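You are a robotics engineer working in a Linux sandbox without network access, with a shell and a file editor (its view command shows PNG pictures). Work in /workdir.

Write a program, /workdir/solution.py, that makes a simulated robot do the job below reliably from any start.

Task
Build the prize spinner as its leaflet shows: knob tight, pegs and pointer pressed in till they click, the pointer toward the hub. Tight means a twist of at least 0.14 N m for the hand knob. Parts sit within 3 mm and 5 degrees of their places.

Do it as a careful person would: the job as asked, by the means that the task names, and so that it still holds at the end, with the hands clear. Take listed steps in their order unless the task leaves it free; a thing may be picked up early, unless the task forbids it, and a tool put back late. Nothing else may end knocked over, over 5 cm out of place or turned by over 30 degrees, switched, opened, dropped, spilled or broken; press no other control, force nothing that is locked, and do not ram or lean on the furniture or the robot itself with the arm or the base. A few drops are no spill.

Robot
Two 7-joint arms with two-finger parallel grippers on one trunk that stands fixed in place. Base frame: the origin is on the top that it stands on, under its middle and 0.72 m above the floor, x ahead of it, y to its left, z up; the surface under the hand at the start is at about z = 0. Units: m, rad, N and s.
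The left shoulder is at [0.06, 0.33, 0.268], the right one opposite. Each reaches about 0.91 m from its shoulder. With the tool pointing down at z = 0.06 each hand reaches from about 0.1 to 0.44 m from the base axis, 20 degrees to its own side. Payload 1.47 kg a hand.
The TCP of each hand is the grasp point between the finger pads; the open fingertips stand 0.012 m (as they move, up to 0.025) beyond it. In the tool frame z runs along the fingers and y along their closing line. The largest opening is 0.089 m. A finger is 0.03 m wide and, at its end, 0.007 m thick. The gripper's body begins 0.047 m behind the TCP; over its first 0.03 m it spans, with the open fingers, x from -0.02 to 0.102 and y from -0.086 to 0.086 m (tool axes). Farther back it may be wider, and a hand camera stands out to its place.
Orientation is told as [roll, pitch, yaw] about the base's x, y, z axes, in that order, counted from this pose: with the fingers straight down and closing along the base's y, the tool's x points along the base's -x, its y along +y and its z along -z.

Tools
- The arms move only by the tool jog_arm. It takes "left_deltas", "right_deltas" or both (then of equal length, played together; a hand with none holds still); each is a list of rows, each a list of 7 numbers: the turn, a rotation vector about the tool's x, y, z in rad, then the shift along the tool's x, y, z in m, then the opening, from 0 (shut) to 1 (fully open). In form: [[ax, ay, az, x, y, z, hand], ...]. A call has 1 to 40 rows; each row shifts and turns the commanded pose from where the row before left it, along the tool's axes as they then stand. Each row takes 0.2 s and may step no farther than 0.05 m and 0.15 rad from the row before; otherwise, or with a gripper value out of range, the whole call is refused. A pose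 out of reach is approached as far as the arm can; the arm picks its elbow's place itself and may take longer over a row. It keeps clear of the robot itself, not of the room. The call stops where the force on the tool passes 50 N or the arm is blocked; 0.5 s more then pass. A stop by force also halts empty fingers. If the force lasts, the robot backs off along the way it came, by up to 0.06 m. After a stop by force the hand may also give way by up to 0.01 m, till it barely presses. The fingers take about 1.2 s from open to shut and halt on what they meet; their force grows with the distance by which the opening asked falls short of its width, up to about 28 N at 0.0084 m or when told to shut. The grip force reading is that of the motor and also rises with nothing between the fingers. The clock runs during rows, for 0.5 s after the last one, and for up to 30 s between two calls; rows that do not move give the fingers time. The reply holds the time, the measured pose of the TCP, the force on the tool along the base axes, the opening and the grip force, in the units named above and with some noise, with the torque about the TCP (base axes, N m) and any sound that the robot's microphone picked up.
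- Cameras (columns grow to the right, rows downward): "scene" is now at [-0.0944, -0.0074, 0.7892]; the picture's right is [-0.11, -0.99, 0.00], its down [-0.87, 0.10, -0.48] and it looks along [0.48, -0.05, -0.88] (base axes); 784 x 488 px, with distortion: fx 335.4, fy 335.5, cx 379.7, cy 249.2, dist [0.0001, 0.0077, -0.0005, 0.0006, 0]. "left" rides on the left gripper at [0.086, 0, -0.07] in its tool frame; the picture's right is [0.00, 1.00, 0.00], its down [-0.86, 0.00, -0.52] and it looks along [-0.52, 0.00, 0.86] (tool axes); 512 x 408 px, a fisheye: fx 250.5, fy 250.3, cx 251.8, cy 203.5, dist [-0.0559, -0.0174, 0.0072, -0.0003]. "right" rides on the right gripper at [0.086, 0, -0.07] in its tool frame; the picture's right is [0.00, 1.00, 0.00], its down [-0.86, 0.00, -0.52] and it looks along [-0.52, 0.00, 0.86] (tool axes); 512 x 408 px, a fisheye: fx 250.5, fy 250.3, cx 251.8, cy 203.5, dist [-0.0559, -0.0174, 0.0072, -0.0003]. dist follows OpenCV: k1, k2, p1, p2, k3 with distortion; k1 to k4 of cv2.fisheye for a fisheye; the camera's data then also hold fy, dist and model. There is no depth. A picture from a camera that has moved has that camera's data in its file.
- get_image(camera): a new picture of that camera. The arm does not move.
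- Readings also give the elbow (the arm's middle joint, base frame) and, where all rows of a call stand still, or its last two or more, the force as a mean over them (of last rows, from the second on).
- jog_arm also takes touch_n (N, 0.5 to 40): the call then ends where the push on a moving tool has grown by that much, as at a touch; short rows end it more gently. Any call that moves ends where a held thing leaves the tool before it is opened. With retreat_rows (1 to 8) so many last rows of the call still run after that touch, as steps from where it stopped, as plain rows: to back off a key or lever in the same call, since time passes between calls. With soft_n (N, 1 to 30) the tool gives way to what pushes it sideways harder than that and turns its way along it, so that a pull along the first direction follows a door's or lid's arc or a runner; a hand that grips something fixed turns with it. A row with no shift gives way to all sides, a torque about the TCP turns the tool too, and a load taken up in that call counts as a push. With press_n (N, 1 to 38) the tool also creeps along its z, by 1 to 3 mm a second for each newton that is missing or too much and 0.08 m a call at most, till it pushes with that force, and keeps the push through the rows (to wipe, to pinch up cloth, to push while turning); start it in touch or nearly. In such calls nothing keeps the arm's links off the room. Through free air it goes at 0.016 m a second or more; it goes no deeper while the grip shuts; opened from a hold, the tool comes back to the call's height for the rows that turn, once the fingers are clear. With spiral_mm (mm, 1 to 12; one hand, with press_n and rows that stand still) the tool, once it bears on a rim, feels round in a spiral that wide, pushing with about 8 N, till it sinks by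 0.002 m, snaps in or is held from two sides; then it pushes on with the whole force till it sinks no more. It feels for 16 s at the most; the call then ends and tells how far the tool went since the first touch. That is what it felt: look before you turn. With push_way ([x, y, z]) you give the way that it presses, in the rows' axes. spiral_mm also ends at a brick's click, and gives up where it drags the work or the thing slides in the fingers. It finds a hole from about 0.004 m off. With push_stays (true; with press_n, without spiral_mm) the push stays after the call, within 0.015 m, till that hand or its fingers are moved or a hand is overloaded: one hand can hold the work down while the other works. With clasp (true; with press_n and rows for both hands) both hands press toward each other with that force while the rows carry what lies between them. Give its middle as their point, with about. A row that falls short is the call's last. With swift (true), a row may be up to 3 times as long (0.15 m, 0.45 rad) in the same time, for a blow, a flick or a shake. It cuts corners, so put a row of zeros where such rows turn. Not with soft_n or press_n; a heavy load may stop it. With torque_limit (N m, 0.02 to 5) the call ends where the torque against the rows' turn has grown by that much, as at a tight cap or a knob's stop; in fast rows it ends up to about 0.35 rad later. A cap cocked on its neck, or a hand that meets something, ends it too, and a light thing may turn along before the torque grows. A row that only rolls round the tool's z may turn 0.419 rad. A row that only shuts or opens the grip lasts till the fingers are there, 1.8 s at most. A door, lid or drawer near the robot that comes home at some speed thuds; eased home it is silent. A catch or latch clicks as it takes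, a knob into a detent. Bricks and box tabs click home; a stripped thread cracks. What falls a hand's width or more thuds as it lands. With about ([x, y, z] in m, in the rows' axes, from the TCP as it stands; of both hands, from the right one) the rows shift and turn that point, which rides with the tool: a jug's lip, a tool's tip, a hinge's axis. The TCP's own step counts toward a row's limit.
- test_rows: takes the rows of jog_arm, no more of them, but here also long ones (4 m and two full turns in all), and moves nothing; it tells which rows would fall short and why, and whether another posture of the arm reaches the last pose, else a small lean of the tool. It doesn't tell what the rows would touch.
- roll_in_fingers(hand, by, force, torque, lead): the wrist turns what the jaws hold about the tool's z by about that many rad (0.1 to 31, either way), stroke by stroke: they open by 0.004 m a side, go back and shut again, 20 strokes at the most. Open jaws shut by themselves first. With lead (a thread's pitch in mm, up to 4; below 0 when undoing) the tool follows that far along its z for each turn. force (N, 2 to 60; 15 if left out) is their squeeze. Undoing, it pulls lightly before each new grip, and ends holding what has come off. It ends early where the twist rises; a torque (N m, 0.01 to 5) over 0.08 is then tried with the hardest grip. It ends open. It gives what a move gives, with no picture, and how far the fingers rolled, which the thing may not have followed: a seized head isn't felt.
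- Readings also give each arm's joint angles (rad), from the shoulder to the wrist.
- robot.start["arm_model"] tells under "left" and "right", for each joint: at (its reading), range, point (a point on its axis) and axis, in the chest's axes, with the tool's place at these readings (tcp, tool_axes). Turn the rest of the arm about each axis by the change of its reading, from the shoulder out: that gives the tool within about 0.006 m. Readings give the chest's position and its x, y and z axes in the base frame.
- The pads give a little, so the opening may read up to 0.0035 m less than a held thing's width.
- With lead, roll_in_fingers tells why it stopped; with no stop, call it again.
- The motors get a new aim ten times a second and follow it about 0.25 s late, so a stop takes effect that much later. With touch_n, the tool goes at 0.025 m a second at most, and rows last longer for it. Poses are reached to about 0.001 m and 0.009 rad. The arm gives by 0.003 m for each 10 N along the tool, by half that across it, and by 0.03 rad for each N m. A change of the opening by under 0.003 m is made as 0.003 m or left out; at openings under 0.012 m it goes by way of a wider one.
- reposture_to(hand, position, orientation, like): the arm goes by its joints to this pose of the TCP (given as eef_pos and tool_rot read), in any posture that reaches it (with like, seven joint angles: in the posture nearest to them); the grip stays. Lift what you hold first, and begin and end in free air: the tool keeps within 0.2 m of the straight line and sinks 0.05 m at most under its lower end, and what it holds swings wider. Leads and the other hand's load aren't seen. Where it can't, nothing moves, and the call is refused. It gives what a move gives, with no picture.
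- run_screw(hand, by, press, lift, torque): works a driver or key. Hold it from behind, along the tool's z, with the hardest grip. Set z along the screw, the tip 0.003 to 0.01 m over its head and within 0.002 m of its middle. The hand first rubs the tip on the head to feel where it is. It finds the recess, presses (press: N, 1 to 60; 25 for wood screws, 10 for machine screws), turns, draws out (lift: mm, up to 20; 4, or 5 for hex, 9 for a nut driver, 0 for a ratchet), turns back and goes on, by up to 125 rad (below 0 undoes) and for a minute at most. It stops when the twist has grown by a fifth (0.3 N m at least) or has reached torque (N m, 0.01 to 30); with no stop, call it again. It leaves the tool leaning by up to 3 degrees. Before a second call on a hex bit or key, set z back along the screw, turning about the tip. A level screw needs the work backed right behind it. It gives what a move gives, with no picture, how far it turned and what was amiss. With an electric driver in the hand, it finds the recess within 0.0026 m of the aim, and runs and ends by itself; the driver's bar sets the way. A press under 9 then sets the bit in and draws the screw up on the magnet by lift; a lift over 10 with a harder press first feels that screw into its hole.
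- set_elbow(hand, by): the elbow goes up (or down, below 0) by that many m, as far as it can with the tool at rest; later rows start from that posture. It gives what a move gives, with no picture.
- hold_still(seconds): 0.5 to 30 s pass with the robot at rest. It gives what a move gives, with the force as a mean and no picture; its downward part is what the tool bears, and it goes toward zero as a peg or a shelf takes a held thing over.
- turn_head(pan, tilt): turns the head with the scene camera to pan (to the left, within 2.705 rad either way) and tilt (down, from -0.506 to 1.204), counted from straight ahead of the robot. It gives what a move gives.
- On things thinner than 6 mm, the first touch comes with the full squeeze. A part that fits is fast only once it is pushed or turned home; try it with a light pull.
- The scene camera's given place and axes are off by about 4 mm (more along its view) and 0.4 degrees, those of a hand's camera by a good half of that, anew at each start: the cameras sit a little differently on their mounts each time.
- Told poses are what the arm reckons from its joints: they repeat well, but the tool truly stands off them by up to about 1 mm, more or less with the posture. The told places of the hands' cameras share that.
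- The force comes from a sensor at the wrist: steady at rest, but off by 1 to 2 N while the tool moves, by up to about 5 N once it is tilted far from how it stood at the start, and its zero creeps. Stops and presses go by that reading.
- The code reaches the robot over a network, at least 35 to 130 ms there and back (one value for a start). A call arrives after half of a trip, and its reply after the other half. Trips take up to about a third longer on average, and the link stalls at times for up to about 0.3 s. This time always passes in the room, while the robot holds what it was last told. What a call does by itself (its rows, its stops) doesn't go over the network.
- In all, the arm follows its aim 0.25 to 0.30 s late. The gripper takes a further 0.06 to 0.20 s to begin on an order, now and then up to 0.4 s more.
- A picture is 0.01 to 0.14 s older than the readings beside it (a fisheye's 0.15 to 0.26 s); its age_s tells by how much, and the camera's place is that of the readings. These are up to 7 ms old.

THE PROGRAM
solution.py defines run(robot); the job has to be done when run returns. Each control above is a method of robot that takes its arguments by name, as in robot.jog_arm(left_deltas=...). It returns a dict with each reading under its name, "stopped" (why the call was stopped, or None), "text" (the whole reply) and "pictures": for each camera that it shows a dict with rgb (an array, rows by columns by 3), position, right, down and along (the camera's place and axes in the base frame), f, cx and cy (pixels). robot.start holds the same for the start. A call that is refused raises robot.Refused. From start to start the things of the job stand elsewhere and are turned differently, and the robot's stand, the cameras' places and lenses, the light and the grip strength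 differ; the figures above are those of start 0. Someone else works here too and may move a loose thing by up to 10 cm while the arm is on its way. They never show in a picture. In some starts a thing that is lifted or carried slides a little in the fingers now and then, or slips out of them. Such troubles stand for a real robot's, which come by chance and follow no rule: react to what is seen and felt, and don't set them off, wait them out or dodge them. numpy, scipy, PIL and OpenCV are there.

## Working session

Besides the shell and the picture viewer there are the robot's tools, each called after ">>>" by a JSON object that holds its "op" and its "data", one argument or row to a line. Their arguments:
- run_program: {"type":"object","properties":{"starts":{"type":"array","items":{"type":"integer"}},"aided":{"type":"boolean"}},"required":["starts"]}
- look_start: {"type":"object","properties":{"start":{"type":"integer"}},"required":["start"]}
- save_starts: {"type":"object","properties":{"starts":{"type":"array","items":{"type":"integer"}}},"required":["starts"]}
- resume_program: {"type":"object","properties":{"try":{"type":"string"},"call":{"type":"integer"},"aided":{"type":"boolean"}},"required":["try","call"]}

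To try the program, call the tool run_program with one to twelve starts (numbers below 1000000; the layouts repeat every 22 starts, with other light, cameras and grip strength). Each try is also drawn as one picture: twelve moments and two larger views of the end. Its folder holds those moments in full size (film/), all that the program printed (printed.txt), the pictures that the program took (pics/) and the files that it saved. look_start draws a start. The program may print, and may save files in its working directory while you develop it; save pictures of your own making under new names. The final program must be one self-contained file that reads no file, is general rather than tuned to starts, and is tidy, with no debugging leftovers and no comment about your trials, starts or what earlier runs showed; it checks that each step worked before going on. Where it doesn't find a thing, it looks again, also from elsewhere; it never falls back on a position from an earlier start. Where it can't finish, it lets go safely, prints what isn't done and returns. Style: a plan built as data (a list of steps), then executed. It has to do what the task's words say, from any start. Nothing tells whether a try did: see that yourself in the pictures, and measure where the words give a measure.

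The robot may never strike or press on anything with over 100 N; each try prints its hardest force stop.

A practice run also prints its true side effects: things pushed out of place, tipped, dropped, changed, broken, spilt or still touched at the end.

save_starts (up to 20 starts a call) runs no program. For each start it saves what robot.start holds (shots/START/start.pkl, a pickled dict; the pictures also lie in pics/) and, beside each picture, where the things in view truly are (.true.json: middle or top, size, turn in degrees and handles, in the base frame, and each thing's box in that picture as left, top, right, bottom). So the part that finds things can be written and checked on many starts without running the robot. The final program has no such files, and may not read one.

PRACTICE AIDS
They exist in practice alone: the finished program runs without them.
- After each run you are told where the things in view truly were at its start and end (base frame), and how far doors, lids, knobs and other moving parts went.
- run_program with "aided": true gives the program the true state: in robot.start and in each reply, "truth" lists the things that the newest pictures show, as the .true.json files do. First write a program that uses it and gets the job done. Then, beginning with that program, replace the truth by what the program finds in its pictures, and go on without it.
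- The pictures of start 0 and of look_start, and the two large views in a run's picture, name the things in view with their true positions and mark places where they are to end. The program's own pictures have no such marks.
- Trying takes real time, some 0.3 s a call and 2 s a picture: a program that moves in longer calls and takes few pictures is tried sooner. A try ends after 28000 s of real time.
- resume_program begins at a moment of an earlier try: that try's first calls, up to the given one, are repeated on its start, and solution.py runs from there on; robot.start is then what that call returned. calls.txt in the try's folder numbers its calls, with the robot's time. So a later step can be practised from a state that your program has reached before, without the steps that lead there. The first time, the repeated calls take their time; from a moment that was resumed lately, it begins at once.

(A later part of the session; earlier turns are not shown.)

```bash
cd /workdir && sed -n 1,430p src/e_work.py
```

```text
# ------------------------------------------------------------------ the work

SEATS = {"collar": 0.0, "bearing": 0.014, "wheel": 0.023, "washer": 0.050, "knob": 0.055}    # over the deck
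AXLE_SHOULDER, AXLE_TIP = 0.0548, 0.062
AXLE = Shape([Prism(circle(3.85, 16), 0, 54.8, 1.5)])
LEAN = 0.2              # lets a hand work close to its shoulder
STATION = -1.5 * SECTOR     # where on the wheel, seen from the axle, the pegs are pressed in
ROCKING = 0.04          # the wheel tips by this angle under a peg that is pressed in
NUDGE = [1 * MM, 1 * MM, 0, 0, 0, 0]
TURNING = [0, 0, 0, 0, 0, 0.05]
SPINNING = [3 * MM, 3 * MM, 0.1 * MM, 0.002, 0.002, 0.1]
PLAY = {WHEEL: [2 * MM, 2 * MM, 0, 0.01, 0.01, 0.03], KNOB: [2 * MM, 0, 0, 0, 0, 0]}    # how a part may sit in the fingers
OTHER_WIDTHS = {TOPPLED[PEG]: [0.03], TOPPLED[POINTER]: [0.016, 0.027, 0.033]}
FLANK = 0.2             # the turn that lays a flank of the pointer's head flat on a pad
HOLE = Shape([], [trace(circle(3.5, 24), 0)])
BESIDE_SOCKET = SOCKET - 0.02 * Y      # where the held pointer's tenon shows against the plain deck
SOCKET_RIM = Shape([], [PLINTH.shape.marks])
TENON = Shape([Prism(rectangle(-5, 5, -5, 5), 0, 12.5, 1.5), Prism(rectangle(-7.8, 7.8, -7.8, 7.8), 12.5, 30, 2)],
              plain=POINTER.shape.solids[:2])
PEG_LENGTH, PEG_DEPTH, TENON_DEPTH = 0.030, 0.008, 0.012
FAR_LIMIT = 0.52        # the hands stay short of this, as the leaflets lean back from here
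PEG_TILT = 0.26         # a tilted peg dips into its hole from farther off
RIM_DEPTH = 3.0 * MM    # how far the rocking wheel's rim sinks under a peg
HOLDING = 0.36          # a peg stays put in the fingers up to this share of their squeeze
RECLINE, BOW = 1.05, 0.55   # how far a hand that rights a toppled part may lean from its camera and toward it
BOARD_MIDDLE = np.array([0.065, 0.05, 0])   # in the plinth's axes
BENCHES = {"left": Pose(np.array([0.035, 0.125, 0])).spun(math.pi / 2),     # free places in the board's axes,
           "right": Pose(np.array([0.06, -0.335, 0])).spun(-math.pi / 2)}   # turned toward their hand's side
TIGHT = 0.18            # N m, with a margin over what is asked


class Workshop:
    """What is known about the kit, and the skills that build it."""

    def __init__(self, robot):
        self.hands = {side: Hand(robot, side) for side in ("left", "right")}
        self.board = None
        self.plinth = None
        self.loose_wheel = None     # its pose while it waits on the board
        self.wheel = None           # its pose, once it is on the axle
        self.stack = []             # the parts on the axle
        self.pegged = set()         # the holes that hold a peg
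        self.proud = None           # the hole whose peg has not clicked yet
        self.pointer = None         # its pose, once it is in the socket
        self.sighted = {}           # where loose parts were last seen
        self.height_error = 0.0     # by how much the wheel seems too high
        self.peg_offsets = []       # how far beside its hole's seen place each peg went in
        self.failed_grasps = 0
        self.slid = np.zeros(3)     # how far the spinner has been slid out of the way

    # ---- looking

    def seat(self, part):
        return self.plinth.shifted(UP * SEATS[part.name])

    def peg_seat(self, hole):
        return self.wheel @ Pose(HOLES[hole] - UP * PEG_DEPTH)

    def built(self):
        """The shapes and poses of what has been fitted so far."""
        return ([(part.shape, self.wheel if part is WHEEL else self.seat(part)) for part in self.stack]
                + [(PEG.shape, self.peg_seat(hole)) for hole in self.pegged])

    def solids(self):
        """The shapes and poses of all that a loose part may lie on or against."""
        waiting = [] if BEARING in self.stack else [(WHEEL.shape, self.loose_wheel)]
        return [(FURNITURE, self.board), (PLINTH.shape, self.plinth), *waiting, *self.built()]

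    def tops(self):
        """The heights of the spinner's faces that a loose part may have come to rest on."""
        return [self.plinth.at[2]] + ([self.wheel.place(WHEEL.eye)[2]] if self.wheel else [])

    def bears(self, point, overhang):
        """Whether there is a floor at point for a loose part that may reach so far over its edge."""
        x, y, _ = self.plinth.inverse().place(point)
        off_plinth = max(-0.09 - x, x - 0.14, abs(y) - 0.09)
        off_wheel = math.hypot(x, y) - 0.095 if self.wheel else math.inf
        if point[2] > DECK + 0.015:
            return off_wheel < overhang
        if point[2] > RACK_TOP + 0.005:
            return off_plinth < overhang and off_wheel > -overhang
        if point[2] < BOARD / 2 and FURNITURE.holds(self.board.inverse().place(point), -5 * MM):
            return False
        return off_plinth > -overhang and point[0] < FAR_LIMIT + overhang

    def rests(self, part):
        return [*part.rests, *self.tops()] if part.small else part.rests

    def loose(self, view, part, middle, reach, rests=None):
        """The poses of the loose parts of this kind within reach of middle."""
        eye = view.camera.at
        seated = np.reshape([self.peg_seat(hole).place(PEG.middle) - eye for hole in self.pegged], (-1, 3))

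        def possible(point):
            in_line = np.linalg.norm(np.cross(seated, unit(point + UP * 0.01 - eye)), axis=1) < 0.7 * PEG.width
            if not part.small:
                return point[0] < FAR_LIMIT
            return self.bears(point, part.fallen * part.height / 3) and not in_line.any()

        blinds = self.solids() if part.fallen else self.built()
        return find(view, part, middle, reach, blinds, rests or self.rests(part), possible)

    def spot(self, view, part, middle, reach, wary):
        """Pairs of a kind and a pose for such loose parts; toppled ones are looked for when wary."""
        standing = self.loose(view, part, middle, reach)
        fallen = []
        if wary and part in TOPPLED:
            fallen = [pose for pose in self.loose(view, TOPPLED[part], middle, reach)
                      if all(view.between(pose.place(part.middle), other.place(part.middle)) > 0.07 for other in standing)]
        found = [(part, pose) for pose in standing] + [(TOPPLED[part], pose) for pose in fallen[:3]]
        return sorted(found, key=lambda pair: self.in_peg_rack(*pair))

    def in_peg_rack(self, kind, pose):
        return kind is PEG and np.linalg.norm(level(self.board.place(RACK_HOLES) - pose.at), axis=1).min() < 0.008

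    def lookout(self, hand, target, twist, height=0.2, lean=None):
        """A pose from which the hand's camera looks down on target."""
        yaw = hand.outward(target) + twist
        at = level(target) + 0.03 * heading(yaw) + UP * height
        at[0] = np.clip(at[0], 0.27, FAR_LIMIT - 0.12)
        cramped = np.linalg.norm(level(at - hand.shoulder)) < 0.24
        return Pose(at, downward(yaw, LEAN * cramped * math.cos(twist) if lean is None else lean))

    def overlook(self, hand):
        """Goes to where the hand's camera sees the whole spinner."""
        hand.travel(self.lookout(hand, self.plinth.at, 0.7, 0.21), None if hand.load else FULL_WIDTH)

    def views(self, hand, around):
        """Yields a view of around, and then views of all the hand's side of the board."""
        for twist in (0.6, 2.4):
            for target in (around, *(np.array([0.33, y * hand.sign, 0.0]) for y in (0.37, 0.2, 0.03))):
                hand.travel(self.lookout(hand, target, twist), FULL_WIDTH)
                yield hand.look()

    def locate(self, hand, part, around):
        for view in self.views(hand, around):
            for pose in self.loose(view, part, view.camera.at, 0.22):
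                return pose
        raise Trouble(f"the {part.name} is nowhere to be seen")

    def places(self, hand, part):
        """Yields where a loose part seems to be: the places noted earlier, then those that new views show."""
        noted, lost = self.sighted.setdefault(part, []), hand.lost_at is not None
        around = hand.lost_at if lost else np.array([0.32, 0.28 * hand.sign, 0.0])
        while noted:
            yield noted.pop(0)
        for number, view in enumerate(self.views(hand, around)):
            # A peg that was lost is sought before another is taken from the rack.
            noted += [pose.at + level(pose.axes @ part.middle) for kind, pose in self.spot(view, part, view.camera.at, 0.22, lost)
                      if not (lost and number < 3 and self.in_peg_rack(kind, pose))]
            while noted:
                yield noted.pop(0)
        hand.lost_at = around

    def calibrate(self, hand, wheel):
        """Learns how the hand's camera sits, from four views of the wheel."""
        views = []
        for twist, lean in ((0.7, 0.3), (0.7, -0.2), (2.0, 0.0), (1.35, 0.0)):
            hand.travel(self.lookout(hand, wheel.at, twist, max(0.165, wheel.at[2] + 0.12), lean), FULL_WIDTH)
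            views.append(hand.look())
        mount, wheel, miss = calibrate(views, WHEEL.shape, wheel)
        print("  calibrate", hand.side, mount[:3] / MM, np.degrees(mount[3:]), wheel.at / MM, np.degrees(wheel.tilt), miss)  #dbg
        if miss > 0.6 or np.linalg.norm(mount[:3]) > 0.01:
            raise Trouble("the views of the wheel do not agree")
        hand.mount = mount
        return wheel

    def follow(self, hand, view):
        """Updates where the spinner stands from a view; tells by how much it had moved."""
        before, held = self.plinth, hand.shown_load(view)
        if self.wheel:
            blinds = held + [item for item in self.built() if item[0] is not WHEEL.shape]
            sighting = clearest(fit([view], WHEEL.shape, self.wheel.spun(angle), SPINNING, 5, blinds)
                                for angle in (0, -0.04, 0.04))
            if sighting.support < 0.7:
                sighting = settle_wheel(view, self.wheel, SPINNING, blinds)
            found = [sighting.pose] if sighting.support > 0.6 else find(view, WHEEL, before.at, 0.13, held, [self.wheel.at[2]])
            if not found:
                raise Trouble("the wheel is not to be seen on the axle")
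            self.wheel = Pose(level(found[0].at) + UP * self.wheel.at[2]).spun(found[0].yaw)
            self.plinth = Pose(level(self.wheel.at) + UP * before.at[2], before.axes)
        else:
            sighting = fit([view], PLINTH.shape, before, ON_BOARD, 5, held + self.built())
            found = [sighting.pose] if sighting.support > 0.55 else find(view, PLINTH, before.at, 0.13, held, [DECK])
            if not found:
                raise Trouble("the plinth is not to be seen")
            # A view in which the loose wheel hides the plinth tells only whether that has been moved.
            hidden = BEARING in self.stack and (held or sighting.support < 0.85)
            if not hidden or np.linalg.norm(level(found[0].at - before.at)) > 6 * MM:
                plinth = Pose(found[0].at).spun(found[0].yaw)
                self.plinth = fit([view], AXLE, plinth, [0.5 * MM, 0.5 * MM, 0, 0, 0, 0], 2, held + self.built()).pose
        print("   follow", found[0].at / MM, "yaw %.2f tilt %.2f sup %.2f" % (np.degrees(found[0].yaw), np.degrees(found[0].tilt), sighting.support), sighting.count)  #dbg
        return np.linalg.norm(level(self.plinth.at - before.at))

    def survey(self, hand):
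        """Sees afresh where the spinner stands, which holes hold a peg, and whether the pointer stands in its socket."""
        self.overlook(hand)
        view = hand.look()
        self.follow(hand, view)
        if self.wheel:
            held = hand.shown_load(view)
            self.plinth = clearest(fit([view], PLINTH.shape, self.plinth.spun(angle), TURNING, 5, held + self.built())
                                   for angle in np.radians(np.arange(-45, 46, 3))).pose
            blinds = held + [(part.shape, self.seat(part)) for part in self.stack if part is not WHEEL]
            for hole in range(len(HOLES)):
                empty = fit([view], HOLE, Pose(self.wheel.place(HOLES[hole])), NUDGE, 2, blinds).support
                taken = fit([view], PEG.shape, self.peg_seat(hole), NUDGE, 2, blinds).support
                print("   survey", hole, hole in self.pegged, "%.2f %.2f" % (empty, taken))  #dbg
                if empty > 0.8 and taken < 0.5:
                    self.pegged.discard(hole)
                elif taken > 0.8 and empty < 0.8 and hole not in self.pegged:
                    self.pegged.add(hole)
                    self.proud = hole
            self.proud = self.proud if self.proud in self.pegged else None
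            print("   plinth yaw %.2f" % np.degrees(self.plinth.yaw))  #dbg
        if self.pointer:
            seat = self.plinth @ Pose(SOCKET - UP * TENON_DEPTH)
            sighting = fit([view], POINTER.shape, seat, np.add(NUDGE, TURNING), 3, [(PLINTH.shape, self.plinth), *self.built()])
            print("  pointer", (sighting.pose.at - self.pointer.at) / MM, sighting.support, sighting.count)  #dbg
            self.pointer, hand.lost_at = (sighting.pose, None) if sighting.support > 0.5 else (None, seat.at)

    def check_hold(self, hand, view, lifted=True):
        """Updates how the held part sits in the fingers."""
        part, hold = hand.load.part, hand.load.hold
        before = view.tool @ hold.shifted(Y * (np.median(hand.middles or [0.0]) - hold.at[1]))
        spread = np.array(PLAY.get(part, [2 * MM, 0, 0, 0, 0.02, 0]))
        sighting = clearest(fit([view], part.shape, before, spread, reach) for reach in (3, 8))
        # A part that has slid down in the fingers shows as if it had come toward the camera.
        toward_camera = (sighting.pose.place(part.eye) - before.place(part.eye)) @ view.tool.axes[:, 0]
        if lifted and (toward_camera > (1.3 if part is PEG else 0.7) * MM or sighting.support < 0.5):
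            print("   slid?", toward_camera / MM, sighting.support)  #dbg
            spread[[0, 2]] = 0.3 * MM, 5 * MM
            slid = clearest(fit([view], part.shape, before.shifted(UP * -drop * MM), spread, 5) for drop in (2, 5, 8))
            sighting = slid if slid.support > sighting.support - 0.1 else sighting
        change = before.inverse() @ sighting.pose  #dbg
        print("   hold", part.name, (sighting.pose.at - before.at) @ view.tool.axes / MM, np.degrees(turn_vector(change.axes)), "sup %.2f" % sighting.support, sighting.count, "tw %.2f" % (toward_camera / MM))  #dbg
        if sighting.support > 0.4:
            hand.load.hold = view.tool.inverse() @ sighting.pose
        elif lifted:
            raise Trouble(f"the {part.name} does not sit right in the fingers")

    # ---- picking up and putting back

    def grasps(self, hand, part, pose):
        """The tool's poses and openings for taking the part at pose, the handiest first."""
        cramped = np.linalg.norm(level(pose.at - hand.shoulder)) < 0.23
        twists = (0.6, 2.7, 0.95, 3.05, 2.35, 3.4) if cramped else (0.6, 1.65, 2.7, 0.95, 2.0, 3.05, 1.3, 2.35, 3.4)
        attitudes = [(hand.outward(pose.at) + twist, math.copysign(LEAN, math.cos(twist)) if cramped else LEAN * (part is PEG))
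                     for twist in twists]
        if part is POINTER:
            attitudes = [(pose.yaw + math.pi + FLANK, 0.0), (pose.yaw + math.pi - FLANK, 0.0)]
        elif part is WASHER and abs(pose.at[2] - RAILS) < 3 * MM:
            attitudes.insert(0, (self.plinth.yaw + math.pi, 0.0))
        for aside, margin in ((0, 0.026), (0, 0.01), (0.007, 0.01), (-0.007, 0.01)):
            for yaw, lean in attitudes:
                axes = downward(yaw, lean)
                height = max(part.grip_height, min(part.grip_height, MM) + FINGER_WIDTH / 2 * abs(math.sin(lean))) + 5 * MM
                at = UP * height - axes[:, 2] * (FINGERTIP - 5 * MM) + aside * heading(yaw)
                yield Pose(pose.at, swing(UP, pose.axes[:, 2])) @ Pose(at, axes), part.width + margin

    def toppled_grasps(self, hand, part, pose):
        """The tool's poses and openings that bring the fingertips level with a toppled part's waist, the handiest first."""
        bench, plumb = self.bench(hand), abs(pose.axes[2, 2]) > 0.9
        way = bench.yaw if plumb else bearing(pose.axes[:, 2])
        waist, across = pose.place(UP * part.grip_height), heading(way + math.pi / 2)
        reach = (pose.place(part.shape.rims) - waist) @ across
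        waist, span = waist + across * (reach.min() + reach.max()) / 2, np.ptp(reach)
        laid_out = np.linalg.norm(level(waist - bench.at)) < 0.03 and abs(wrap(way - bench.yaw)) < 0.35
        if laid_out and pose.tilt > RECLINE / 2 and not part.flat:
            yield Pose(waist, downward(way, RECLINE)) @ Pose(np.array([FINGER_WIDTH / 2, 0, -FINGERTIP])), span + 0.016
        choices = [(waist, way + angle, aside, span + (0.01 if aside else 0.016))
                   for angle in np.radians(np.arange(180, -180, -30 if plumb else -180)) for aside in (0, 0.009, -0.009)]
        if part is TOPPLED[PEG] and not plumb:
            choices += [(pose.place(UP * PEG_LENGTH / 2), way + quarter, aside, PEG_LENGTH + 0.012)
                        for quarter in (math.pi / 2, -math.pi / 2) for aside in (0, 0.011, -0.011)]
        for point, yaw, aside, opening in choices:
            if abs(wrap(yaw - hand.outward(point))) > 0.5:
                yield Pose(point + UP * FINGERTIP + aside * heading(yaw), downward(yaw)), opening

    def choose_grasp(self, hand, part, pose, obstacles):
        """The handiest grasp that the hand comes down to freely, if any; after a failed grasp, the next one."""
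        def is_free(tool, opening, things):
            points = tool.place(hand_points(opening))
            return (points @ [1, 0, -0.25]).max() < FAR_LIMIT and not any(
                shape.hides(place.inverse().place(points), place.inverse().place(pose.at + UP * 10), 2 * MM).any()
                for shape, place in things)

        grasps = (self.toppled_grasps if part.fallen else self.grasps)(hand, part, pose)
        free = [grasp for grasp in grasps if is_free(*grasp, obstacles)]
        free = [grasp for grasp in free if is_free(*grasp, [(FURNITURE, self.board.shifted(UP * -3 * MM))])] or free
        print("   grasp: %d free" % len(free), self.failed_grasps)  #dbg
        return free[self.failed_grasps % len(free)] if free else None

    def neighbours(self, view, part, pose):
        """The shapes and poses of the loose things around a part.  What shows in its very place is itself, unless much taller."""
        middle, own = pose.place(part.middle), 0.01 + part.fallen * part.height / 3
        return [(other.shape, there) for other in (PEG, POINTER, KNOB, COLLAR, BEARING)
                for there in self.loose(view, other, middle, 0.07)
                if np.linalg.norm(level(there.at - middle)) > own or other.height > part.height + 0.03]

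    def hover(self, hand, part, pose, neighbours):
        """Goes over the part with a grasp that is free, and gives that; else it tries to make room."""
        choice = self.choose_grasp(hand, part, pose, [(PLINTH.shape, self.plinth), *self.built(), *neighbours])
        if choice:
            grasp, opening = choice
            jut = pose.place(part.shape.rims)[:, 2].max() - pose.place(UP * part.grip_height)[2]
            return grasp if hand.alight(grasp.shifted(UP * (jut + 0.02)), opening) else None
        beside = self.wheel and self.plinth.inverse().place(pose.at)[1] < -0.09
        if beside and not self.slid.any() and self.choose_grasp(hand, part, pose, neighbours):
            self.slide_spinner(hand, 0.06 * self.plinth.axes[:, 1])
        return None

    def measure(self, far, near, part, pose):
        """The pose of a part as two views show it, given its pose in the far one; None if they disagree."""
        if part is WHEEL:
            sighting = fit([far, near], part.shape, pose, FREE if pose.tilt > 0.03 else ON_BOARD, 5)
            print("   wheel", sighting.pose.at / MM, np.degrees(sighting.pose.tilt), sighting.support)  #dbg
            return sighting.pose if sighting.support > 0.75 else None
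        second = self.loose(near, part, pose.at + level(pose.axes @ part.middle), 0.02)
        if part.fallen:
            return measure_toppled([far, near], part, [pose, (second or [pose])[0]], self.solids())
        if second:
            foot = crossing([far, near], [pose.place(part.eye), second[0].place(part.eye)]) - part.eye
            print("   foot", foot / MM)  #dbg
            misses = abs(np.array(self.rests(part)) + self.height_error - foot[2])
            misses[0] -= 2 * MM
            second = self.loose(near, part, foot, 0.008, [self.rests(part)[misses.argmin()]]) if misses.min() < 6 * MM else []
        return Pose(second[0].at).spun(second[0].yaw) if second else None

    def approach(self, hand, part, place):
        """Measures a sighted part from two sides, and stops over it; gives its kind, its pose and the grasp, if it is there."""
        hand.travel(self.lookout(hand, place, 1.5, 0.18), part.width + 0.026)
        far = hand.look()
        for kind in [part, TOPPLED[part]] if part in TOPPLED else [part]:
            for pose in self.loose(far, kind, place, 0.025)[:1 + kind.fallen]:
                neighbours = self.neighbours(far, kind, pose)
                pose = self.hover(hand, kind, pose, neighbours) and self.measure(far, hand.look(), kind, pose)
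                grasp = pose and self.hover(hand, kind, pose, neighbours)
                if grasp:
                    on_board = not kind.fallen and pose.at[2] < self.tops()[0] - MM
                    return kind, pose.shifted(UP * self.height_error * on_board), grasp
        return None

    def reach_down(self, hand, part, grasp):
        """Goes down to the grasp, and around a toppled part as much deeper as it can; tells whether it got there."""
        if not part.fallen:
            return hand.feel_to(grasp, 6) or hand.tool.at[2] < grasp.at[2] + 1.5 * MM
        if not hand.feel_to(grasp.shifted(UP * -9 * MM), 3):
            hand.ease(1 * MM)
        return hand.tool.at[2] < grasp.at[2]

    def take(self, hand, part, pose, grasp):
        """Grips the part and lifts it; tells whether the hand has it."""
        opening = hand.opening
        if self.reach_down(hand, part, grasp):
            hand.tare()
            hand.grip(0.0)
            print("  gripped", hand.width, (hand.tool.at - grasp.at) / MM)  #dbg
            if any(-4 * MM < hand.width - width < 2.5 * MM for width in (part.width, *OTHER_WIDTHS.get(part, ()))):
                view = hand.look()
                pose = pose.spun(wrap(tool_yaw(view.tool) - pose.yaw) * (part.round and not part.fallen))
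                hold = view.tool.inverse() @ pose
                hand.load, hand.lost_at = Load(part, hold.shifted(-Y * hold.place(part.middle)[1]), pose), None
                print("   centred by", hold.at[1] / MM)  #dbg
                if not part.fallen and part not in (PEG, POINTER):
                    self.check_hold(hand, view, lifted=False)
                # What seems to lie about, or to stand on the wheel, may be something fixed.
                if part.small and (part.fallen or pose.at[2] > self.tops()[0] + 0.01) and hand.tug(5 * MM):
                    hand.release()
                    self.survey(hand)
        if not hand.load:
            hand.grip(opening)
        hand.rise()
        return bool(hand.load)

    def fetch(self, hand, part):
        """Takes up a loose part as it stands or lies."""
        for place in self.places(hand, part):
            try:
                found = self.approach(hand, part, place)
                if found and self.take(hand, *found):
                    return
            finally:
                self.failed_grasps = 0 if hand.load else self.failed_grasps + 1
        raise Trouble(f"no {part.name} could be found and picked up")

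    def bench(self, hand):
        return self.board @ BENCHES[hand.side]

    def lay_out(self, hand):
        """Sets a toppled part on the bench: upright if the wrist can right it, else so that a next grasp can."""
        part, hold, bench = hand.load.part, hand.load.hold, self.bench(hand)
        lean = np.clip(math.atan2(hold.axes[0, 2], -hold.axes[2, 2]), -BOW, RECLINE)
        home = part.resting(bench.at, downward(bench.yaw + math.pi * (lean < 0), lean) @ hold.axes)
        reclined = hand.tool.tilt < math.pi - RECLINE / 2
        if home.tilt > (1.1 if part.flat else 0.05) and not reclined:
            axes = turn(UP * (bench.yaw - bearing(hand.carried.axes[:, 2]))) @ hand.carried.axes
            within_reach = 0.6 < hand.twist(hand.holding_at(Pose(bench.at, axes))) < 5.6
            home = part.resting(bench.at, axes if within_reach else turn(UP * math.pi) @ axes)
        print("   lay out: lean %.2f tilt %.2f" % (lean, home.tilt), reclined)  #dbg
        hand.load.home = home
        self.put_back(hand)

    def pick(self, hand, part):
        """Takes up a loose part, unless the hand holds it already.  One that has toppled is stood up first."""
        for _ in range(7):
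            if not hand.load:
                self.fetch(hand, part)
            if hand.load.part is part:
                return
            self.lay_out(hand)
            hand.lost_at = self.bench(hand).at
            self.sighted[part] = [hand.lost_at]
        raise Trouble(f"the {part.name} does not stay upright")

    def put_back(self, hand):
        """Sets down what the hand holds at its home, and clears the hand away."""
        if hand.load:
            part, home = hand.load.part, hand.load.home
            hand.travel(hand.holding_at(home.shifted(UP * 0.02)))
            if is_racked(part, home.shifted(UP * -self.height_error)):
                hand.tap_in(home.shifted(UP * (RACK_TOP - RACK)), 3 * MM)
            depth = (6 if part.fallen else 2) * MM
            hand.feel_to(hand.aim.shifted(UP * (home.at[2] - hand.carried.at[2] - depth)), 2.5)
            print("   put back", (hand.carried.at - home.at) / MM, hand.stopped)  #dbg
            hand.release(0.006)
        hand.rise()
```

```bash
cd /workdir && sed -n 431,850p src/e_work.py
```

```text
    def slide_spinner(self, hand, by):
        """Slides the whole spinner over the board, holding it by the wheel's hub."""
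        self.survey(hand)
        hub = Pose(self.wheel.at + UP * (WHEEL.grip_height + 2 * MM + FINGERTIP), downward(self.plinth.yaw + 2.4))
        hand.travel(hub.shifted(UP * 0.04), WHEEL.width + 0.02)
        if not hand.feel_to(hub, 5):
            raise Trouble("the fingers met the knob")
        hand.grip(0.0)
        hand.feel_to(hub.shifted(by), 25)
        print("  slide", hand.stopped, (hand.tool.at - hub.at) / MM, hand.force, hand.width)  #dbg
        hand.ease()
        hand.grip(WHEEL.width + 0.02)
        moved = level(hand.tool.at - hub.at)
        self.wheel, self.plinth, self.slid = self.wheel.shifted(moved), self.plinth.shifted(moved), self.slid + moved
        self.survey(hand)

    def park(self, hand):
        hand.travel(self.lookout(hand, np.array([0.3, 0.28 * hand.sign, 0.0]), 0.7, 0.22))

    # ---- the steps

    def prepare_left(self, hand):
        self.loose_wheel = self.calibrate(hand, self.locate(hand, WHEEL, np.array([0.35, 0.25, 0.0])))
        self.sighted[WHEEL] = [self.loose_wheel.at]

    def find_plinth(self, hand):
        self.plinth = self.locate(hand, PLINTH, np.array([0.31, -0.04, 0.0]))
        self.board = Pose(level(self.plinth.place(BOARD_MIDDLE)) + UP * BOARD).spun(self.plinth.yaw)

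    def prepare_right(self, hand):
        self.park(self.hands["left"])
        wheel = self.calibrate(hand, self.wheel)
        self.wheel = Pose(wheel.at).spun(wheel.yaw)
        self.plinth = Pose(wheel.at - UP * SEATS["wheel"], self.plinth.axes)
        self.height_error = self.plinth.at[2] - DECK

    def over_axle(self, hand, height):
        """The held part's pose on the axle's line, at that height over the deck."""
        upright = Pose(self.plinth.at + UP * height)
        if hand.load.part is WHEEL:
            pose = upright.spun(self.plinth.yaw)
            if 0.6 < hand.twist(hand.holding_at(pose)) < 3.5:
                return pose
        return upright.spun(hand.outward(upright.at) + 1.35 - tool_yaw(hand.holding_at(upright)))

    def line_up(self, hand):
        """Brings the held part just over the axle's tip."""
        aside = (Y * 0.13 + UP * 0.04) * (hand.load.part is WHEEL)      # lets the camera see past the wheel
        for _ in range(3):
            hand.travel(hand.holding_at(self.over_axle(hand, AXLE_TIP + 0.015)).shifted(aside))
            view = hand.look()
            self.check_hold(hand, view)
            if self.follow(hand, view) < 5 * MM:
                break
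        hand.travel(hand.holding_at(self.over_axle(hand, AXLE_TIP + 0.015)))
        hand.move(hand.holding_at(self.over_axle(hand, AXLE_TIP + 2 * MM)), 0.01)

    def thread(self, hand, part):
        """Slides a ring or the wheel down the axle."""
        if part not in self.stack:
            self.pick(hand, part)
            self.line_up(hand)
            if not (hand.feel_to(hand.holding_at(self.over_axle(hand, AXLE_SHOULDER + 2 * MM)), 4)
                    and hand.tap_in(self.over_axle(hand, AXLE_SHOULDER), 3 * MM)):
                hand.move(hand.tool.shifted(UP * 0.012))
                raise Trouble(f"the {part.name} did not slide onto the axle")
            seat = self.seat(part).at[2] + 1.5 * MM
            for _ in range(4):
                hand.feel_to(hand.aim.shifted(UP * (seat - hand.carried.at[2])), 4)
                print("  lowered to", (hand.carried.at - self.plinth.at) / MM, hand.force)  #dbg
                if hand.carried.at[2] < seat + 2.5 * MM:
                    break
            pose = hand.carried
            hand.ease()
            hand.release()
            hand.rise()
            if part is WHEEL:
                self.wheel = self.seat(WHEEL).spun(pose.yaw - self.plinth.yaw)
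            self.stack.append(part)
        self.check_seated(hand, part)

    def looks_seated(self, hand, part):
        view = hand.look()
        self.follow(hand, view)
        if part is WHEEL:
            sighting = fit([view], part.shape, self.wheel, FREE)
        else:
            blinds = [(PLINTH.shape, self.plinth)]
            sighting = fit([view], part.shape, self.seat(part), [0.2 * MM, 0.2 * MM, 3 * MM, 0, 0, 0], 3, blinds)
        print("  seated", part.name, (sighting.pose.at - self.seat(part).at) / MM, sighting.support)  #dbg
        return sighting.support > 0.35 and sighting.pose.at[2] < self.seat(part).at[2] + 3 * MM

    def check_seated(self, hand, part):
        if not self.looks_seated(hand, part):
            self.overlook(hand)
            if not self.looks_seated(hand, part):
                self.stack.remove(part)
                self.wheel, hand.lost_at = None if part is WHEEL else self.wheel, self.plinth.at
                raise Trouble(f"the {part.name} is not in its place")

    def start_thread(self, hand, part):
        """Turns the knob onto the thread until it holds against a light pull."""
        self.pick(hand, part)
        self.line_up(hand)
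        hand.tare()
        if hand.feel_to(hand.aim.shifted(UP * -0.008), 2.5):
            raise Trouble("the knob missed the axle")
        print("  knob touch", (hand.carried.at - self.plinth.at) / MM, hand.force)  #dbg
        hand.jog([hand.aim.spun(-0.1 * n) for n in range(1, 8)], press_n=4)
        print("  knob start", (hand.carried.at - self.plinth.at) / MM, hand.force, hand.torque)  #dbg
        if not hand.tug(4 * MM):
            self.put_back(hand)
            raise Trouble("the knob has not caught the thread")
        hand.release(0.008)
        self.stack.append(part)

    def screw_on(self, hand, part):
        """Starts the knob on the thread and turns it tight."""
        if part not in self.stack:
            self.start_thread(hand, part)
        on_axle = level(self.plinth.at)
        for _ in range(6):
            height = min(hand.tool.at[2], self.seat(part).at[2] + 0.006 + part.grip_height + FINGERTIP)
            hand.travel(Pose(on_axle + UP * height, downward(hand.outward(on_axle) + 0.8)), part.width + 0.008)
            hand.roll(by=25, force=15, torque=0.2, lead=1.0)
            print("  rolled", (hand.tool.at - self.plinth.at) / MM, hand.stopped, hand.force, hand.twist(hand.tool))  #dbg
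            if hand.stopped:
                break
        hand.grip(0.0)
        idle = hand.torque[2]
        for _ in range(8):
            hand.jog([hand.aim.spun(-0.01)])
            twist = hand.torque[2] - idle
            print("  twist", twist, np.degrees(tool_yaw(hand.tool)), idle)  #dbg
            if twist > TIGHT:
                break
        hand.ease()
        hand.grip(part.width + 0.012)
        if twist <= TIGHT:
            raise Trouble("the knob is not tight yet")
        hand.rise()
        self.check_seated(hand, part)

    def hole_bearing(self, hole):
        """How far the hole lies anticlockwise from the station."""
        return wrap(self.wheel.yaw + bearing(HOLES[hole]) - self.plinth.yaw - STATION)

    def empty_holes(self):
        return [hole for hole in range(len(HOLES)) if hole not in self.pegged]

    def station_hole(self):
        return min(self.empty_holes(), key=lambda hole: abs(self.hole_bearing(hole)))

    def over_hole(self, hand, point, tilt=ROCKING):
        """The tool's pose that holds the peg's end at point, its top tilted outward, with the camera outside."""
        outward = bearing(point - self.wheel.at)
        upright = Pose(point).spun(outward + math.pi - tool_yaw(hand.holding_at(Pose(point))))
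        return hand.holding_at(Pose(point, turn(tilt * np.cross(UP, heading(outward))) @ upright.axes))

    def aim_peg(self, hand):
        """Holds the peg over the next hole and sees both in one picture; gives the hole and its mouth."""
        for _ in range(3):
            if abs(self.hole_bearing(self.station_hole())) > 0.6 * SECTOR:
                self.put_back(hand)
                raise Trouble("the wheel has spun on")
            mouth = self.wheel.place(HOLES[self.station_hole()])
            hand.travel(self.over_hole(hand, mouth + UP * 0.023))
            view = hand.look()
            self.check_hold(hand, view)
            self.follow(hand, view)
            hole = self.station_hole()
            rim = fit([view], HOLE, Pose(self.wheel.place(HOLES[hole])), NUDGE, 3, hand.shown_load(view))
            print("   rim", (rim.pose.at - self.wheel.place(HOLES[hole])) @ view.tool.axes / MM, "sup %.2f" % rim.support, rim.count)  #dbg
            if rim.support > 0.7 and rim.count >= 14 and np.linalg.norm(rim.pose.at - mouth) < 0.012:
                return hole, rim.pose.at
        raise Trouble("the next hole is not to be seen")

    def enter_hole(self, hand, mouth, attempt):
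        """Slides the tilted peg across the hole, rights it and pushes lightly; tells whether it sank in."""
        outward = unit(level(mouth - self.wheel.at))
        along = np.cross(UP, outward)
        side, radial, _ = sunflower(attempt)
        target = mouth + along * (side + sum(self.peg_offsets) / (len(self.peg_offsets) + 0.5)) + outward * radial / 2

        def pose(tilt, out, height):
            return self.over_hole(hand, target + (outward * out + UP * height) * MM, tilt)

        hand.move(pose(PEG_TILT, -1.5, 3), 0.01)
        hand.tare()
        hand.jog([pose(PEG_TILT, -1.5, height) for height in (1.5, 0, -1.2)])
        offset = (hand.carried.at - mouth) @ along
        hand.jog([pose(PEG_TILT, out, -2) for out in (-1.5, -0.9, -0.3, 0.3, 0.9, 0.9)]
                 + [pose(*row) for row in np.linspace([PEG_TILT, 0.9, -2], [ROCKING, 0.2, -3.6], 6)[1:]])
        print("  try %d aim %.2f at %.2f out %.2f F %.1f" % (attempt, (target - mouth) @ along / MM, offset / MM, (hand.carried.at - mouth) @ outward / MM, hand.pressure))  #dbg
        depths, forces = [mouth[2] - hand.carried.at[2]], [hand.pressure]
        firm, softness = max(2.5, forces[0]), 0.0
        steps = hand.push(hand.load.hold.at, target + outward * 0.2 * MM, 1 * MM)
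        while firm < 5 and forces[-1] < min(firm + 4.5, 8) and depths[-1] < RIM_DEPTH + PEG_DEPTH:
            depths.append(mouth[2] - next(steps))
            forces.append(max(hand.pressure, forces[-1]))
            if forces[-1] > firm + 2:
                softness = (depths[-1] - np.interp(firm, forces, depths)) / (forces[-1] - firm)
                if softness < 0.08 * MM:
                    break
        print("   slope %.2f" % (softness / MM))  #dbg
        if softness > 0.18 * MM or hand.clicked:
            self.peg_offsets.append(offset)
            return True
        slid = np.interp(firm, forces, depths) - RIM_DEPTH - 0.08 * MM * (firm - 2.5)
        if abs(slid) > 0.8 * MM:
            print("   slid", slid / MM)  #dbg
            hand.load.hold = hand.load.hold.nudged(np.r_[UP * 0.7 * slid, 0, 0, 0])
        return firm >= 5 and hand.tug(depths[-1] + 4 * MM)

    def wedge_peg(self, hand, mouth, wrings):
        """Pushes the peg on as hard as the fingers can hold it."""
        line = mouth - 0.5 * MM * unit(level(mouth - self.wheel.at))
        for height in hand.push(hand.load.hold.at, line, 1.4 * MM):
            if hand.pressure > HOLDING * hand.squeeze and not hand.clicked:
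                hand.wring()
                wrings -= 1
            if hand.clicked or not wrings or height < mouth[2] - RIM_DEPTH - PEG_DEPTH - MM:
                return

    def set_peg(self, hand):
        """Leaves the held peg standing fast in the next hole, between the loosened fingers."""
        for attempt in range(16):
            if hand.load.hold.at[2] < FINGERTIP + PEG.grip_height - 4 * MM:
                self.put_back(hand)
                self.pick(hand, PEG)
            hole, mouth = self.aim_peg(hand)
            if self.enter_hole(hand, mouth, attempt):
                self.wedge_peg(hand, mouth, 3)
                if hand.clicked:
                    break
                if hand.tug(0.011):
                    self.wedge_peg(hand, mouth, 1)
                    break
            else:
                hand.ease(0.01)
        else:
            raise Trouble("the peg does not find its hole")
        self.pegged.add(hole)
        self.proud = None if hand.clicked else hole
        self.wheel = self.wheel.spun(wrap(bearing(hand.carried.at - self.wheel.at) - bearing(self.peg_seat(hole).at - self.wheel.at)))
        hand.ease(2.5 * MM)
        hand.release(1.5 * MM)

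    def press_home(self, hand, part, seat, proud):
        """Presses with the shut fingers on the top of a part that stands proud of its seat, until it clicks."""
        top = seat.at + UP * (part.height + proud)
        over = Pose(top + UP * (FINGERTIP + 8 * MM), downward(tool_yaw(hand.tool)))
        hand.grip(hand.width + 0.01)
        hand.move(hand.aim.shifted(UP * max(0.0, over.at[2] + 4 * MM - hand.aim.at[2])), 0.01)
        hand.travel(over, 0.0)
        hand.grip(0.0)
        hand.move(over.shifted(UP * -7 * MM))
        hand.tare()
        for height in hand.push(UP * FINGERTIP, top, 1.6 * MM):
            if hand.clicked or hand.pressure > 28 or hand.drag > 7 or height < top[2] - 0.014:
                break
        home = hand.clicked or (hand.pressure > 28 and hand.drag < 7 and height < top[2] - proud + 1 * MM)
        hand.ease(0.012)
        if not home:
            raise Trouble(f"the {part.name} did not click")

    def fit_peg(self, hand, part, number):
        """Presses a peg into the next hole until it clicks."""
        while len(self.pegged) < number or self.proud is not None:
            if self.proud is None:
                if not hand.load and hand.lost_at is None:
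                    self.turn_wheel(hand)
                self.pick(hand, PEG)
                self.set_peg(hand)
            else:
                self.press_home(hand, part, self.peg_seat(self.proud), 6 * MM)
                self.proud = None

    def check_pegs(self, hand):
        """Makes sure that every hole holds a peg."""
        self.survey(hand)
        self.fit_peg(hand, PEG, len(HOLES))
        self.turn_wheel(hand)

    def turn_wheel(self, hand):
        """Turns the wheel by its pegs until an empty hole is at the station, or else until it stands as it was put on."""
        for _ in range(10):
            if self.empty_holes():
                angle = min((SECTOR / 2 - self.hole_bearing(hole)) % (2 * math.pi) for hole in self.empty_holes()) - SECTOR / 2
            else:
                angle = wrap(self.plinth.yaw - self.wheel.yaw)
            if abs(angle) < (SECTOR / 2 if self.empty_holes() else 0.05):
                return
            angle = np.clip(angle, -SECTOR, 1.25 * SECTOR)
            hole = min(self.pegged, key=lambda hole: abs(self.hole_bearing(hole) + angle / 2 - SECTOR / 2))
            self.straddle(hand, hole)
            self.crank(hand, angle)
            self.follow(hand, hand.look())
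        raise Trouble("the wheel does not stay where it is turned")

    def straddle(self, hand, hole):
        """Takes a seated peg loosely between the fingers."""
        def around_peg():
            seat = self.peg_seat(hole).at
            return Pose(seat + UP * (PEG.grip_height + 2 * MM + FINGERTIP), downward(bearing(seat - self.wheel.at) + math.pi))

        astray = hand.tool.place(UP * FINGERTIP) - around_peg().place(UP * FINGERTIP)
        if np.linalg.norm(level(astray)) > 6 * MM or astray[2] > 4 * MM:
            for _ in range(3):
                over = around_peg().shifted(UP * 0.024)
                hand.travel(over, PEG.width + 0.02)
                self.follow(hand, hand.look())
                if np.linalg.norm(level(around_peg().at - over.at)) < 3 * MM:
                    break
            if not hand.feel_to(around_peg(), 4):
                raise Trouble("the fingers met the peg")
            hand.grip(PEG.width + 1.5 * MM)

    def crank(self, hand, angle):
        """Turns the wheel by the peg that stands loosely between the fingers."""
        axle = Pose(self.wheel.at)
        arm = axle.inverse() @ hand.aim
        count = max(1, math.ceil(abs(angle) / 0.07))
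        shares = 0.5 - 0.5 * np.cos(np.linspace(0, math.pi, count + 1)[1:])
        hand.jog([axle.spun(angle * share) @ arm for share in shares])
        self.wheel = self.wheel.spun(angle)
        hand.grip(PEG.width + 0.014)
        hand.rise()

    def gauge_pointer(self, hand):
        """Learns how far the held pointer reaches down, by a touch on the deck beside its socket."""
        over = Pose(BESIDE_SOCKET + UP * 0.075)
        hand.travel(hand.holding_at(self.plinth @ over))
        self.follow(hand, hand.look())
        hand.travel(hand.holding_at(self.plinth @ over))
        hand.move(hand.aim.shifted(UP * -0.06), 0.02)
        if hand.feel_to(hand.aim.shifted(UP * -0.025), 2.5):
            raise Trouble("the pointer did not meet the deck")
        print("  gauge", (hand.carried.at[2] - self.plinth.at[2]) / MM)  #dbg
        hand.load.hold = hand.tool.inverse() @ hand.carried.shifted(UP * (self.plinth.at[2] - hand.carried.at[2]))
        hand.ease(0.012)

    def check_pointer_hold(self, hand, view):
        """Updates where the held pointer's tenon is.  The pointer counts as tipped only if it clearly looks so."""
        def find_tenon(pitches, spread, reaches):
            guesses = [head.spun(angle).nudged(np.r_[0, 0, 0, Y * pitch]) @ Pose(-POINTER.eye)
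                       for angle in (0, -FLANK, FLANK) for pitch in pitches]
            whole = clearest(fit([view], POINTER.shape, guess, spread, reach) for guess in guesses for reach in reaches)
            return fit([view], TENON, whole.pose, NUDGE, 3)

        head = view.tool @ hand.load.hold @ Pose(POINTER.eye)
        upright = find_tenon([0], [1 * MM, 1 * MM, 0, 0.005, 0, 0.05], [3])
        tipped = find_tenon([0, -0.08, 0.08], [3 * MM, 1 * MM, 0, 0.01, 0.04, 0.05], [3, 8])
        tenon = tipped if tipped.support > upright.support + 0.1 else upright
        change = (view.tool @ hand.load.hold).inverse() @ tenon.pose  #dbg
        print("   hold pointer", change.at / MM, np.degrees(turn_vector(change.axes)), "sup %.2f %.2f" % (upright.support, tipped.support))  #dbg
        if tenon.support < 0.4:
            raise Trouble("the pointer does not sit right in the fingers")
        hand.load.hold = view.tool.inverse() @ tenon.pose

    def set_pointer(self, hand):
        """Leaves the held pointer standing in its socket."""
        self.gauge_pointer(hand)
        hand.move(hand.holding_at(self.plinth @ Pose(BESIDE_SOCKET + UP * 0.025)), 0.02)
        view = hand.look()
        self.check_pointer_hold(hand, view)
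        blinds = self.built() + hand.shown_load(view)
        plinth = fit([view], PLINTH.shape, self.plinth, np.add(NUDGE, TURNING), 8, blinds).pose
        socket = fit([view], SOCKET_RIM, plinth, NUDGE, 3, blinds)
        print("  socket", socket.pose.at / MM, np.degrees(socket.pose.yaw), socket.support, socket.count)  #dbg
        if socket.support < 0.6:
            raise Trouble("the socket is not to be seen")
        mouth = socket.pose @ Pose(SOCKET)
        hand.move(hand.holding_at(mouth.shifted(UP * 0.015)), 0.01)
        if not hand.feel_to(hand.holding_at(mouth.shifted(UP * 3 * MM)), 4) or not hand.tap_in(mouth, 3 * MM):
            raise Trouble("the pointer missed its socket")
        for height in hand.push(hand.load.hold.at, hand.carried.at, 1.6 * MM):
            if hand.pressure > 5 or height < mouth.at[2] - TENON_DEPTH - 5 * MM:
                break
        if height > mouth.at[2] - TENON_DEPTH / 2:
            hand.ease(0.012)
            raise Trouble("the pointer sticks in its socket")
        self.pointer = mouth.shifted(UP * -TENON_DEPTH)
        hand.ease()
        hand.release(2 * MM)

    def fit_pointer(self, hand, part):
        """Presses the pointer into its socket, its tip toward the hub."""
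        if not self.pointer:
            self.pick(hand, part)
            self.set_pointer(hand)
        self.press_home(hand, part, self.pointer, 2 * MM)

    def slide_back(self, hand):
        """Brings the spinner back to its place if it was slid out of the way."""
        if np.linalg.norm(self.slid) > 0.01:
            self.slide_spinner(hand, -self.slid)

    def inspect(self, hand):
        """Looks the finished spinner over."""
        self.survey(hand)
        if self.empty_holes() or not self.pointer:
            raise Trouble("a peg or the pointer is not to be seen in its place")

    def recover(self, hand):
        """Frees the hand after a trouble and looks at the spinner again."""
        if not hand.load and hand.opening < 0.06:
            hand.grip(hand.width + 0.008)
        self.sighted.clear()
        hand.rise()
        if self.plinth and hand.mount.any():
            self.survey(hand)
```

View /workdir/start0/pics/000_scene.png

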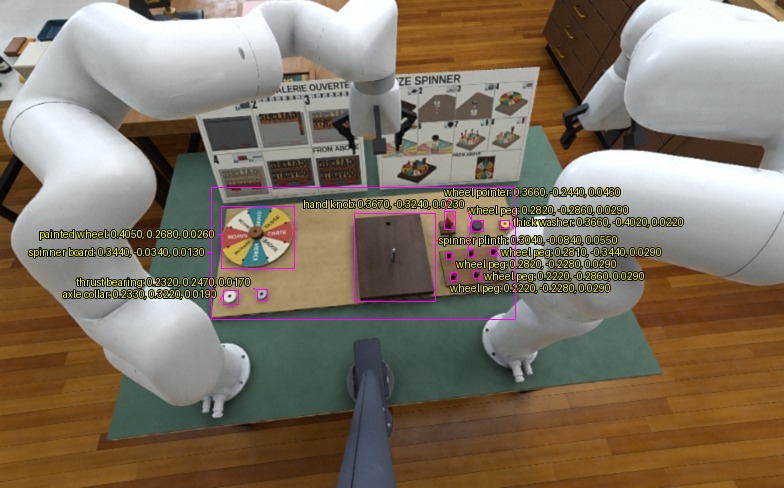

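```bash
cd /workdir && ls runs/069_start308 && grep -n -i -E "washer|knob|twist|rolled" runs/069_start308/printed.txt | head -40; ls v | head -50; ls dev
```

```text
calls.txt
film
film.png
look000_left.pkl
look001_left.pkl
look002_left.pkl
look003_left.pkl
look004_left.pkl
look005_left.pkl
look006_left.pkl
look007_left.pkl
look008_left.pkl
look009_left.pkl
look010_left.pkl
look011_left.pkl
look012_left.pkl
look013_left.pkl
look014_left.pkl
look015_left.pkl
look016_left.pkl
look017_left.pkl
look018_left.pkl
look019_left.pkl
look020_left.pkl
look021_left.pkl
look022_left.pkl
look023_right.pkl
look024_right.pkl
look025_right.pkl
look026_right.pkl
look027_right.pkl
look028_right.pkl
look029_right.pkl
look030_right.pkl
look031_right.pkl
look032_right.pkl
look033_right.pkl
look034_right.pkl
look035_right.pkl
look036_right.pkl
look037_right.pkl
look038_right.pkl
look039_right.pkl
look040_right.pkl
look041_right.pkl
look042_right.pkl
look043_right.pkl
look044_right.pkl
look045_right.pkl
look046_right.pkl
look047_right.pkl
look048_right.pkl
look049_right.pkl
look050_right.pkl
look051_right.pkl
look052_right.pkl
look053_right.pkl
look054_right.pkl
look055_right.pkl
look056_right.pkl
look057_right.pkl
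look058_right.pkl
look059_right.pkl
look060_right.pkl
look061_right.pkl
look062_right.pkl
look063_right.pkl
look064_right.pkl
look065_right.pkl
look066_right.pkl
look067_right.pkl
look068_right.pkl
look069_right.pkl
look070_right.pkl
look071_right.pkl
look072_right.pkl
look073_right.pkl
look074_right.pkl
look075_right.pkl
look076_right.pkl
look077_right.pkl
look078_right.pkl
look079_right.pkl
look080_right.pkl
look081_right.pkl
look082_right.pkl
look083_right.pkl
look084_right.pkl
look085_right.pkl
look086_right.pkl
look087_right.pkl
look088_right.pkl
look089_right.pkl
look090_right.pkl
look091_right.pkl
look092_right.pkl
look093_right.pkl
look094_right.pkl
look095_right.pkl
look096_right.pkl
pics
printed.txt
solution.py
state00.txt
state01.txt
state02.txt
state03.txt
state04.txt
state05.txt
state06.txt
state07.txt
state08.txt
state09.txt
state10.txt
state11.txt
state12.txt
state13.txt
state14.txt
state15.txt
state16.txt
state17.txt
state18.txt
state19.txt
state20.txt
state21.txt
state22.txt
state23.txt
state24.txt
state25.txt
state26.txt
state27.txt
state28.txt
66:== put the washer on the axle (call 110, look 27, t 147)
67:    found washer [(366.4, -401.9, 20.0, 0.86)]
68:    found washer [(366.4, -401.3, 20.0, 0.96)]
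70:    found washer [(365.5, -401.7, 20.0, 0.76)]
72:    found washer [(365.6, -401.7, 20.0, 0.74)]
76:   hold washer [ 0.1782 -0.      0.0001] [-0.      1.3206 -0.    ] sup 0.76 50 tw 0.09
77:   hold washer [ 0.0761  0.     -0.0017] [-0.      0.6359  0.    ] sup 0.87 50 tw 0.03
86:  seated washer [-0.0857 -0.1276 -0.7838] 0.9290043711662292
87:== screw the knob tight (call 142, look 33, t 189)
88:    found knob [(367.0, -324.4, 12.0, 0.8)]
89:    found knob [(366.6, -324.0, 12.0, 0.85)]
90:    found knob [(366.6, -324.0, 12.0, 0.85)]
92:    found knob [(367.4, -323.9, 12.0, 0.78)]
94:    found knob [(367.4, -323.9, 12.0, 0.78)]
98:   hold knob [ 0.2781  0.     -0.0003] [0. 0. 0.] sup 0.66 41 tw 0.28
99:   hold knob [-0.0423 -0.      0.    ] [0. 0. 0.] sup 0.83 41 tw -0.04
101:  knob touch [-0.7086  0.0314 60.8932] [-0.3  0.2  0. ]
102:  knob start [-0.5307 -0.0838 60.7937] [-0.7  0.1  2.8] [-0.1   0.05  0.04]
105:   ~ 171 roll_in_fingers ['fingers rolled: 16.93', 'strokes: 6']
106:  rolled [-0.5438 -0.3427 89.4823] None [ 0.1  0.7 -0.2] 5.856757026247544
107:   ~ 175 roll_in_fingers ['fingers rolled: 16.93', 'strokes: 6']
108:  rolled [-0.6438 -0.2427 87.2823] None [ 0.5  0.9 -0.4] 5.847289031465945
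109:   ~ 179 roll_in_fingers ['fingers rolled: 2.74', 'strokes: 3', 'stopped: the twist at the wrist rose to the torque asked for']
110:  rolled [-0.7438 -0.2427 86.9823] the twist at the wrist rose to the torque asked for [ 0.5  0.9 -0.2] 1.8448942262539818
111:  twist 0.18 154.01148505072916 0.0
112:  twist 0.23 153.49596627530025 0.0
114:  seated knob [-0.1887  0.0199 -0.1178] 0.8497391939163208
a.png
b.png
bad_peg.png
c.png
c1.png
c2.png
c3.png
d.png
o1.txt
o2.txt
p7.png
p8.png
p9.png
wd.png
again.sh
build.sh
core0.py
core1.py
dbg.py
e_drag.py
e_drop.py
e_fric.py
e_mess.py
e_ptr.py
e_slip.py
e_snap.py
e_top.py
e_up.py
e_wdrop.py
exp_head.py
fit0.py
geo.py
kin.py
lib0.py
lib1.py
m1.py
m2.py
meas.py
mont.py
off.py
pr.sh
shop.py
shots.py
slide.py
st0_8.txt
sub.py
sum.py
t1.py
t2.py
t3.py
t4.py
t5.py
t_lean.py
t_lean2.py
t_ph.py
topdata.py
tr.sh
up.py
x1.py
x10.py
x11.py
x12.py
x13.py
x2.py
x3.py
x4.py
x5.py
x6.py
x7.py
x8.py
x9.py
```

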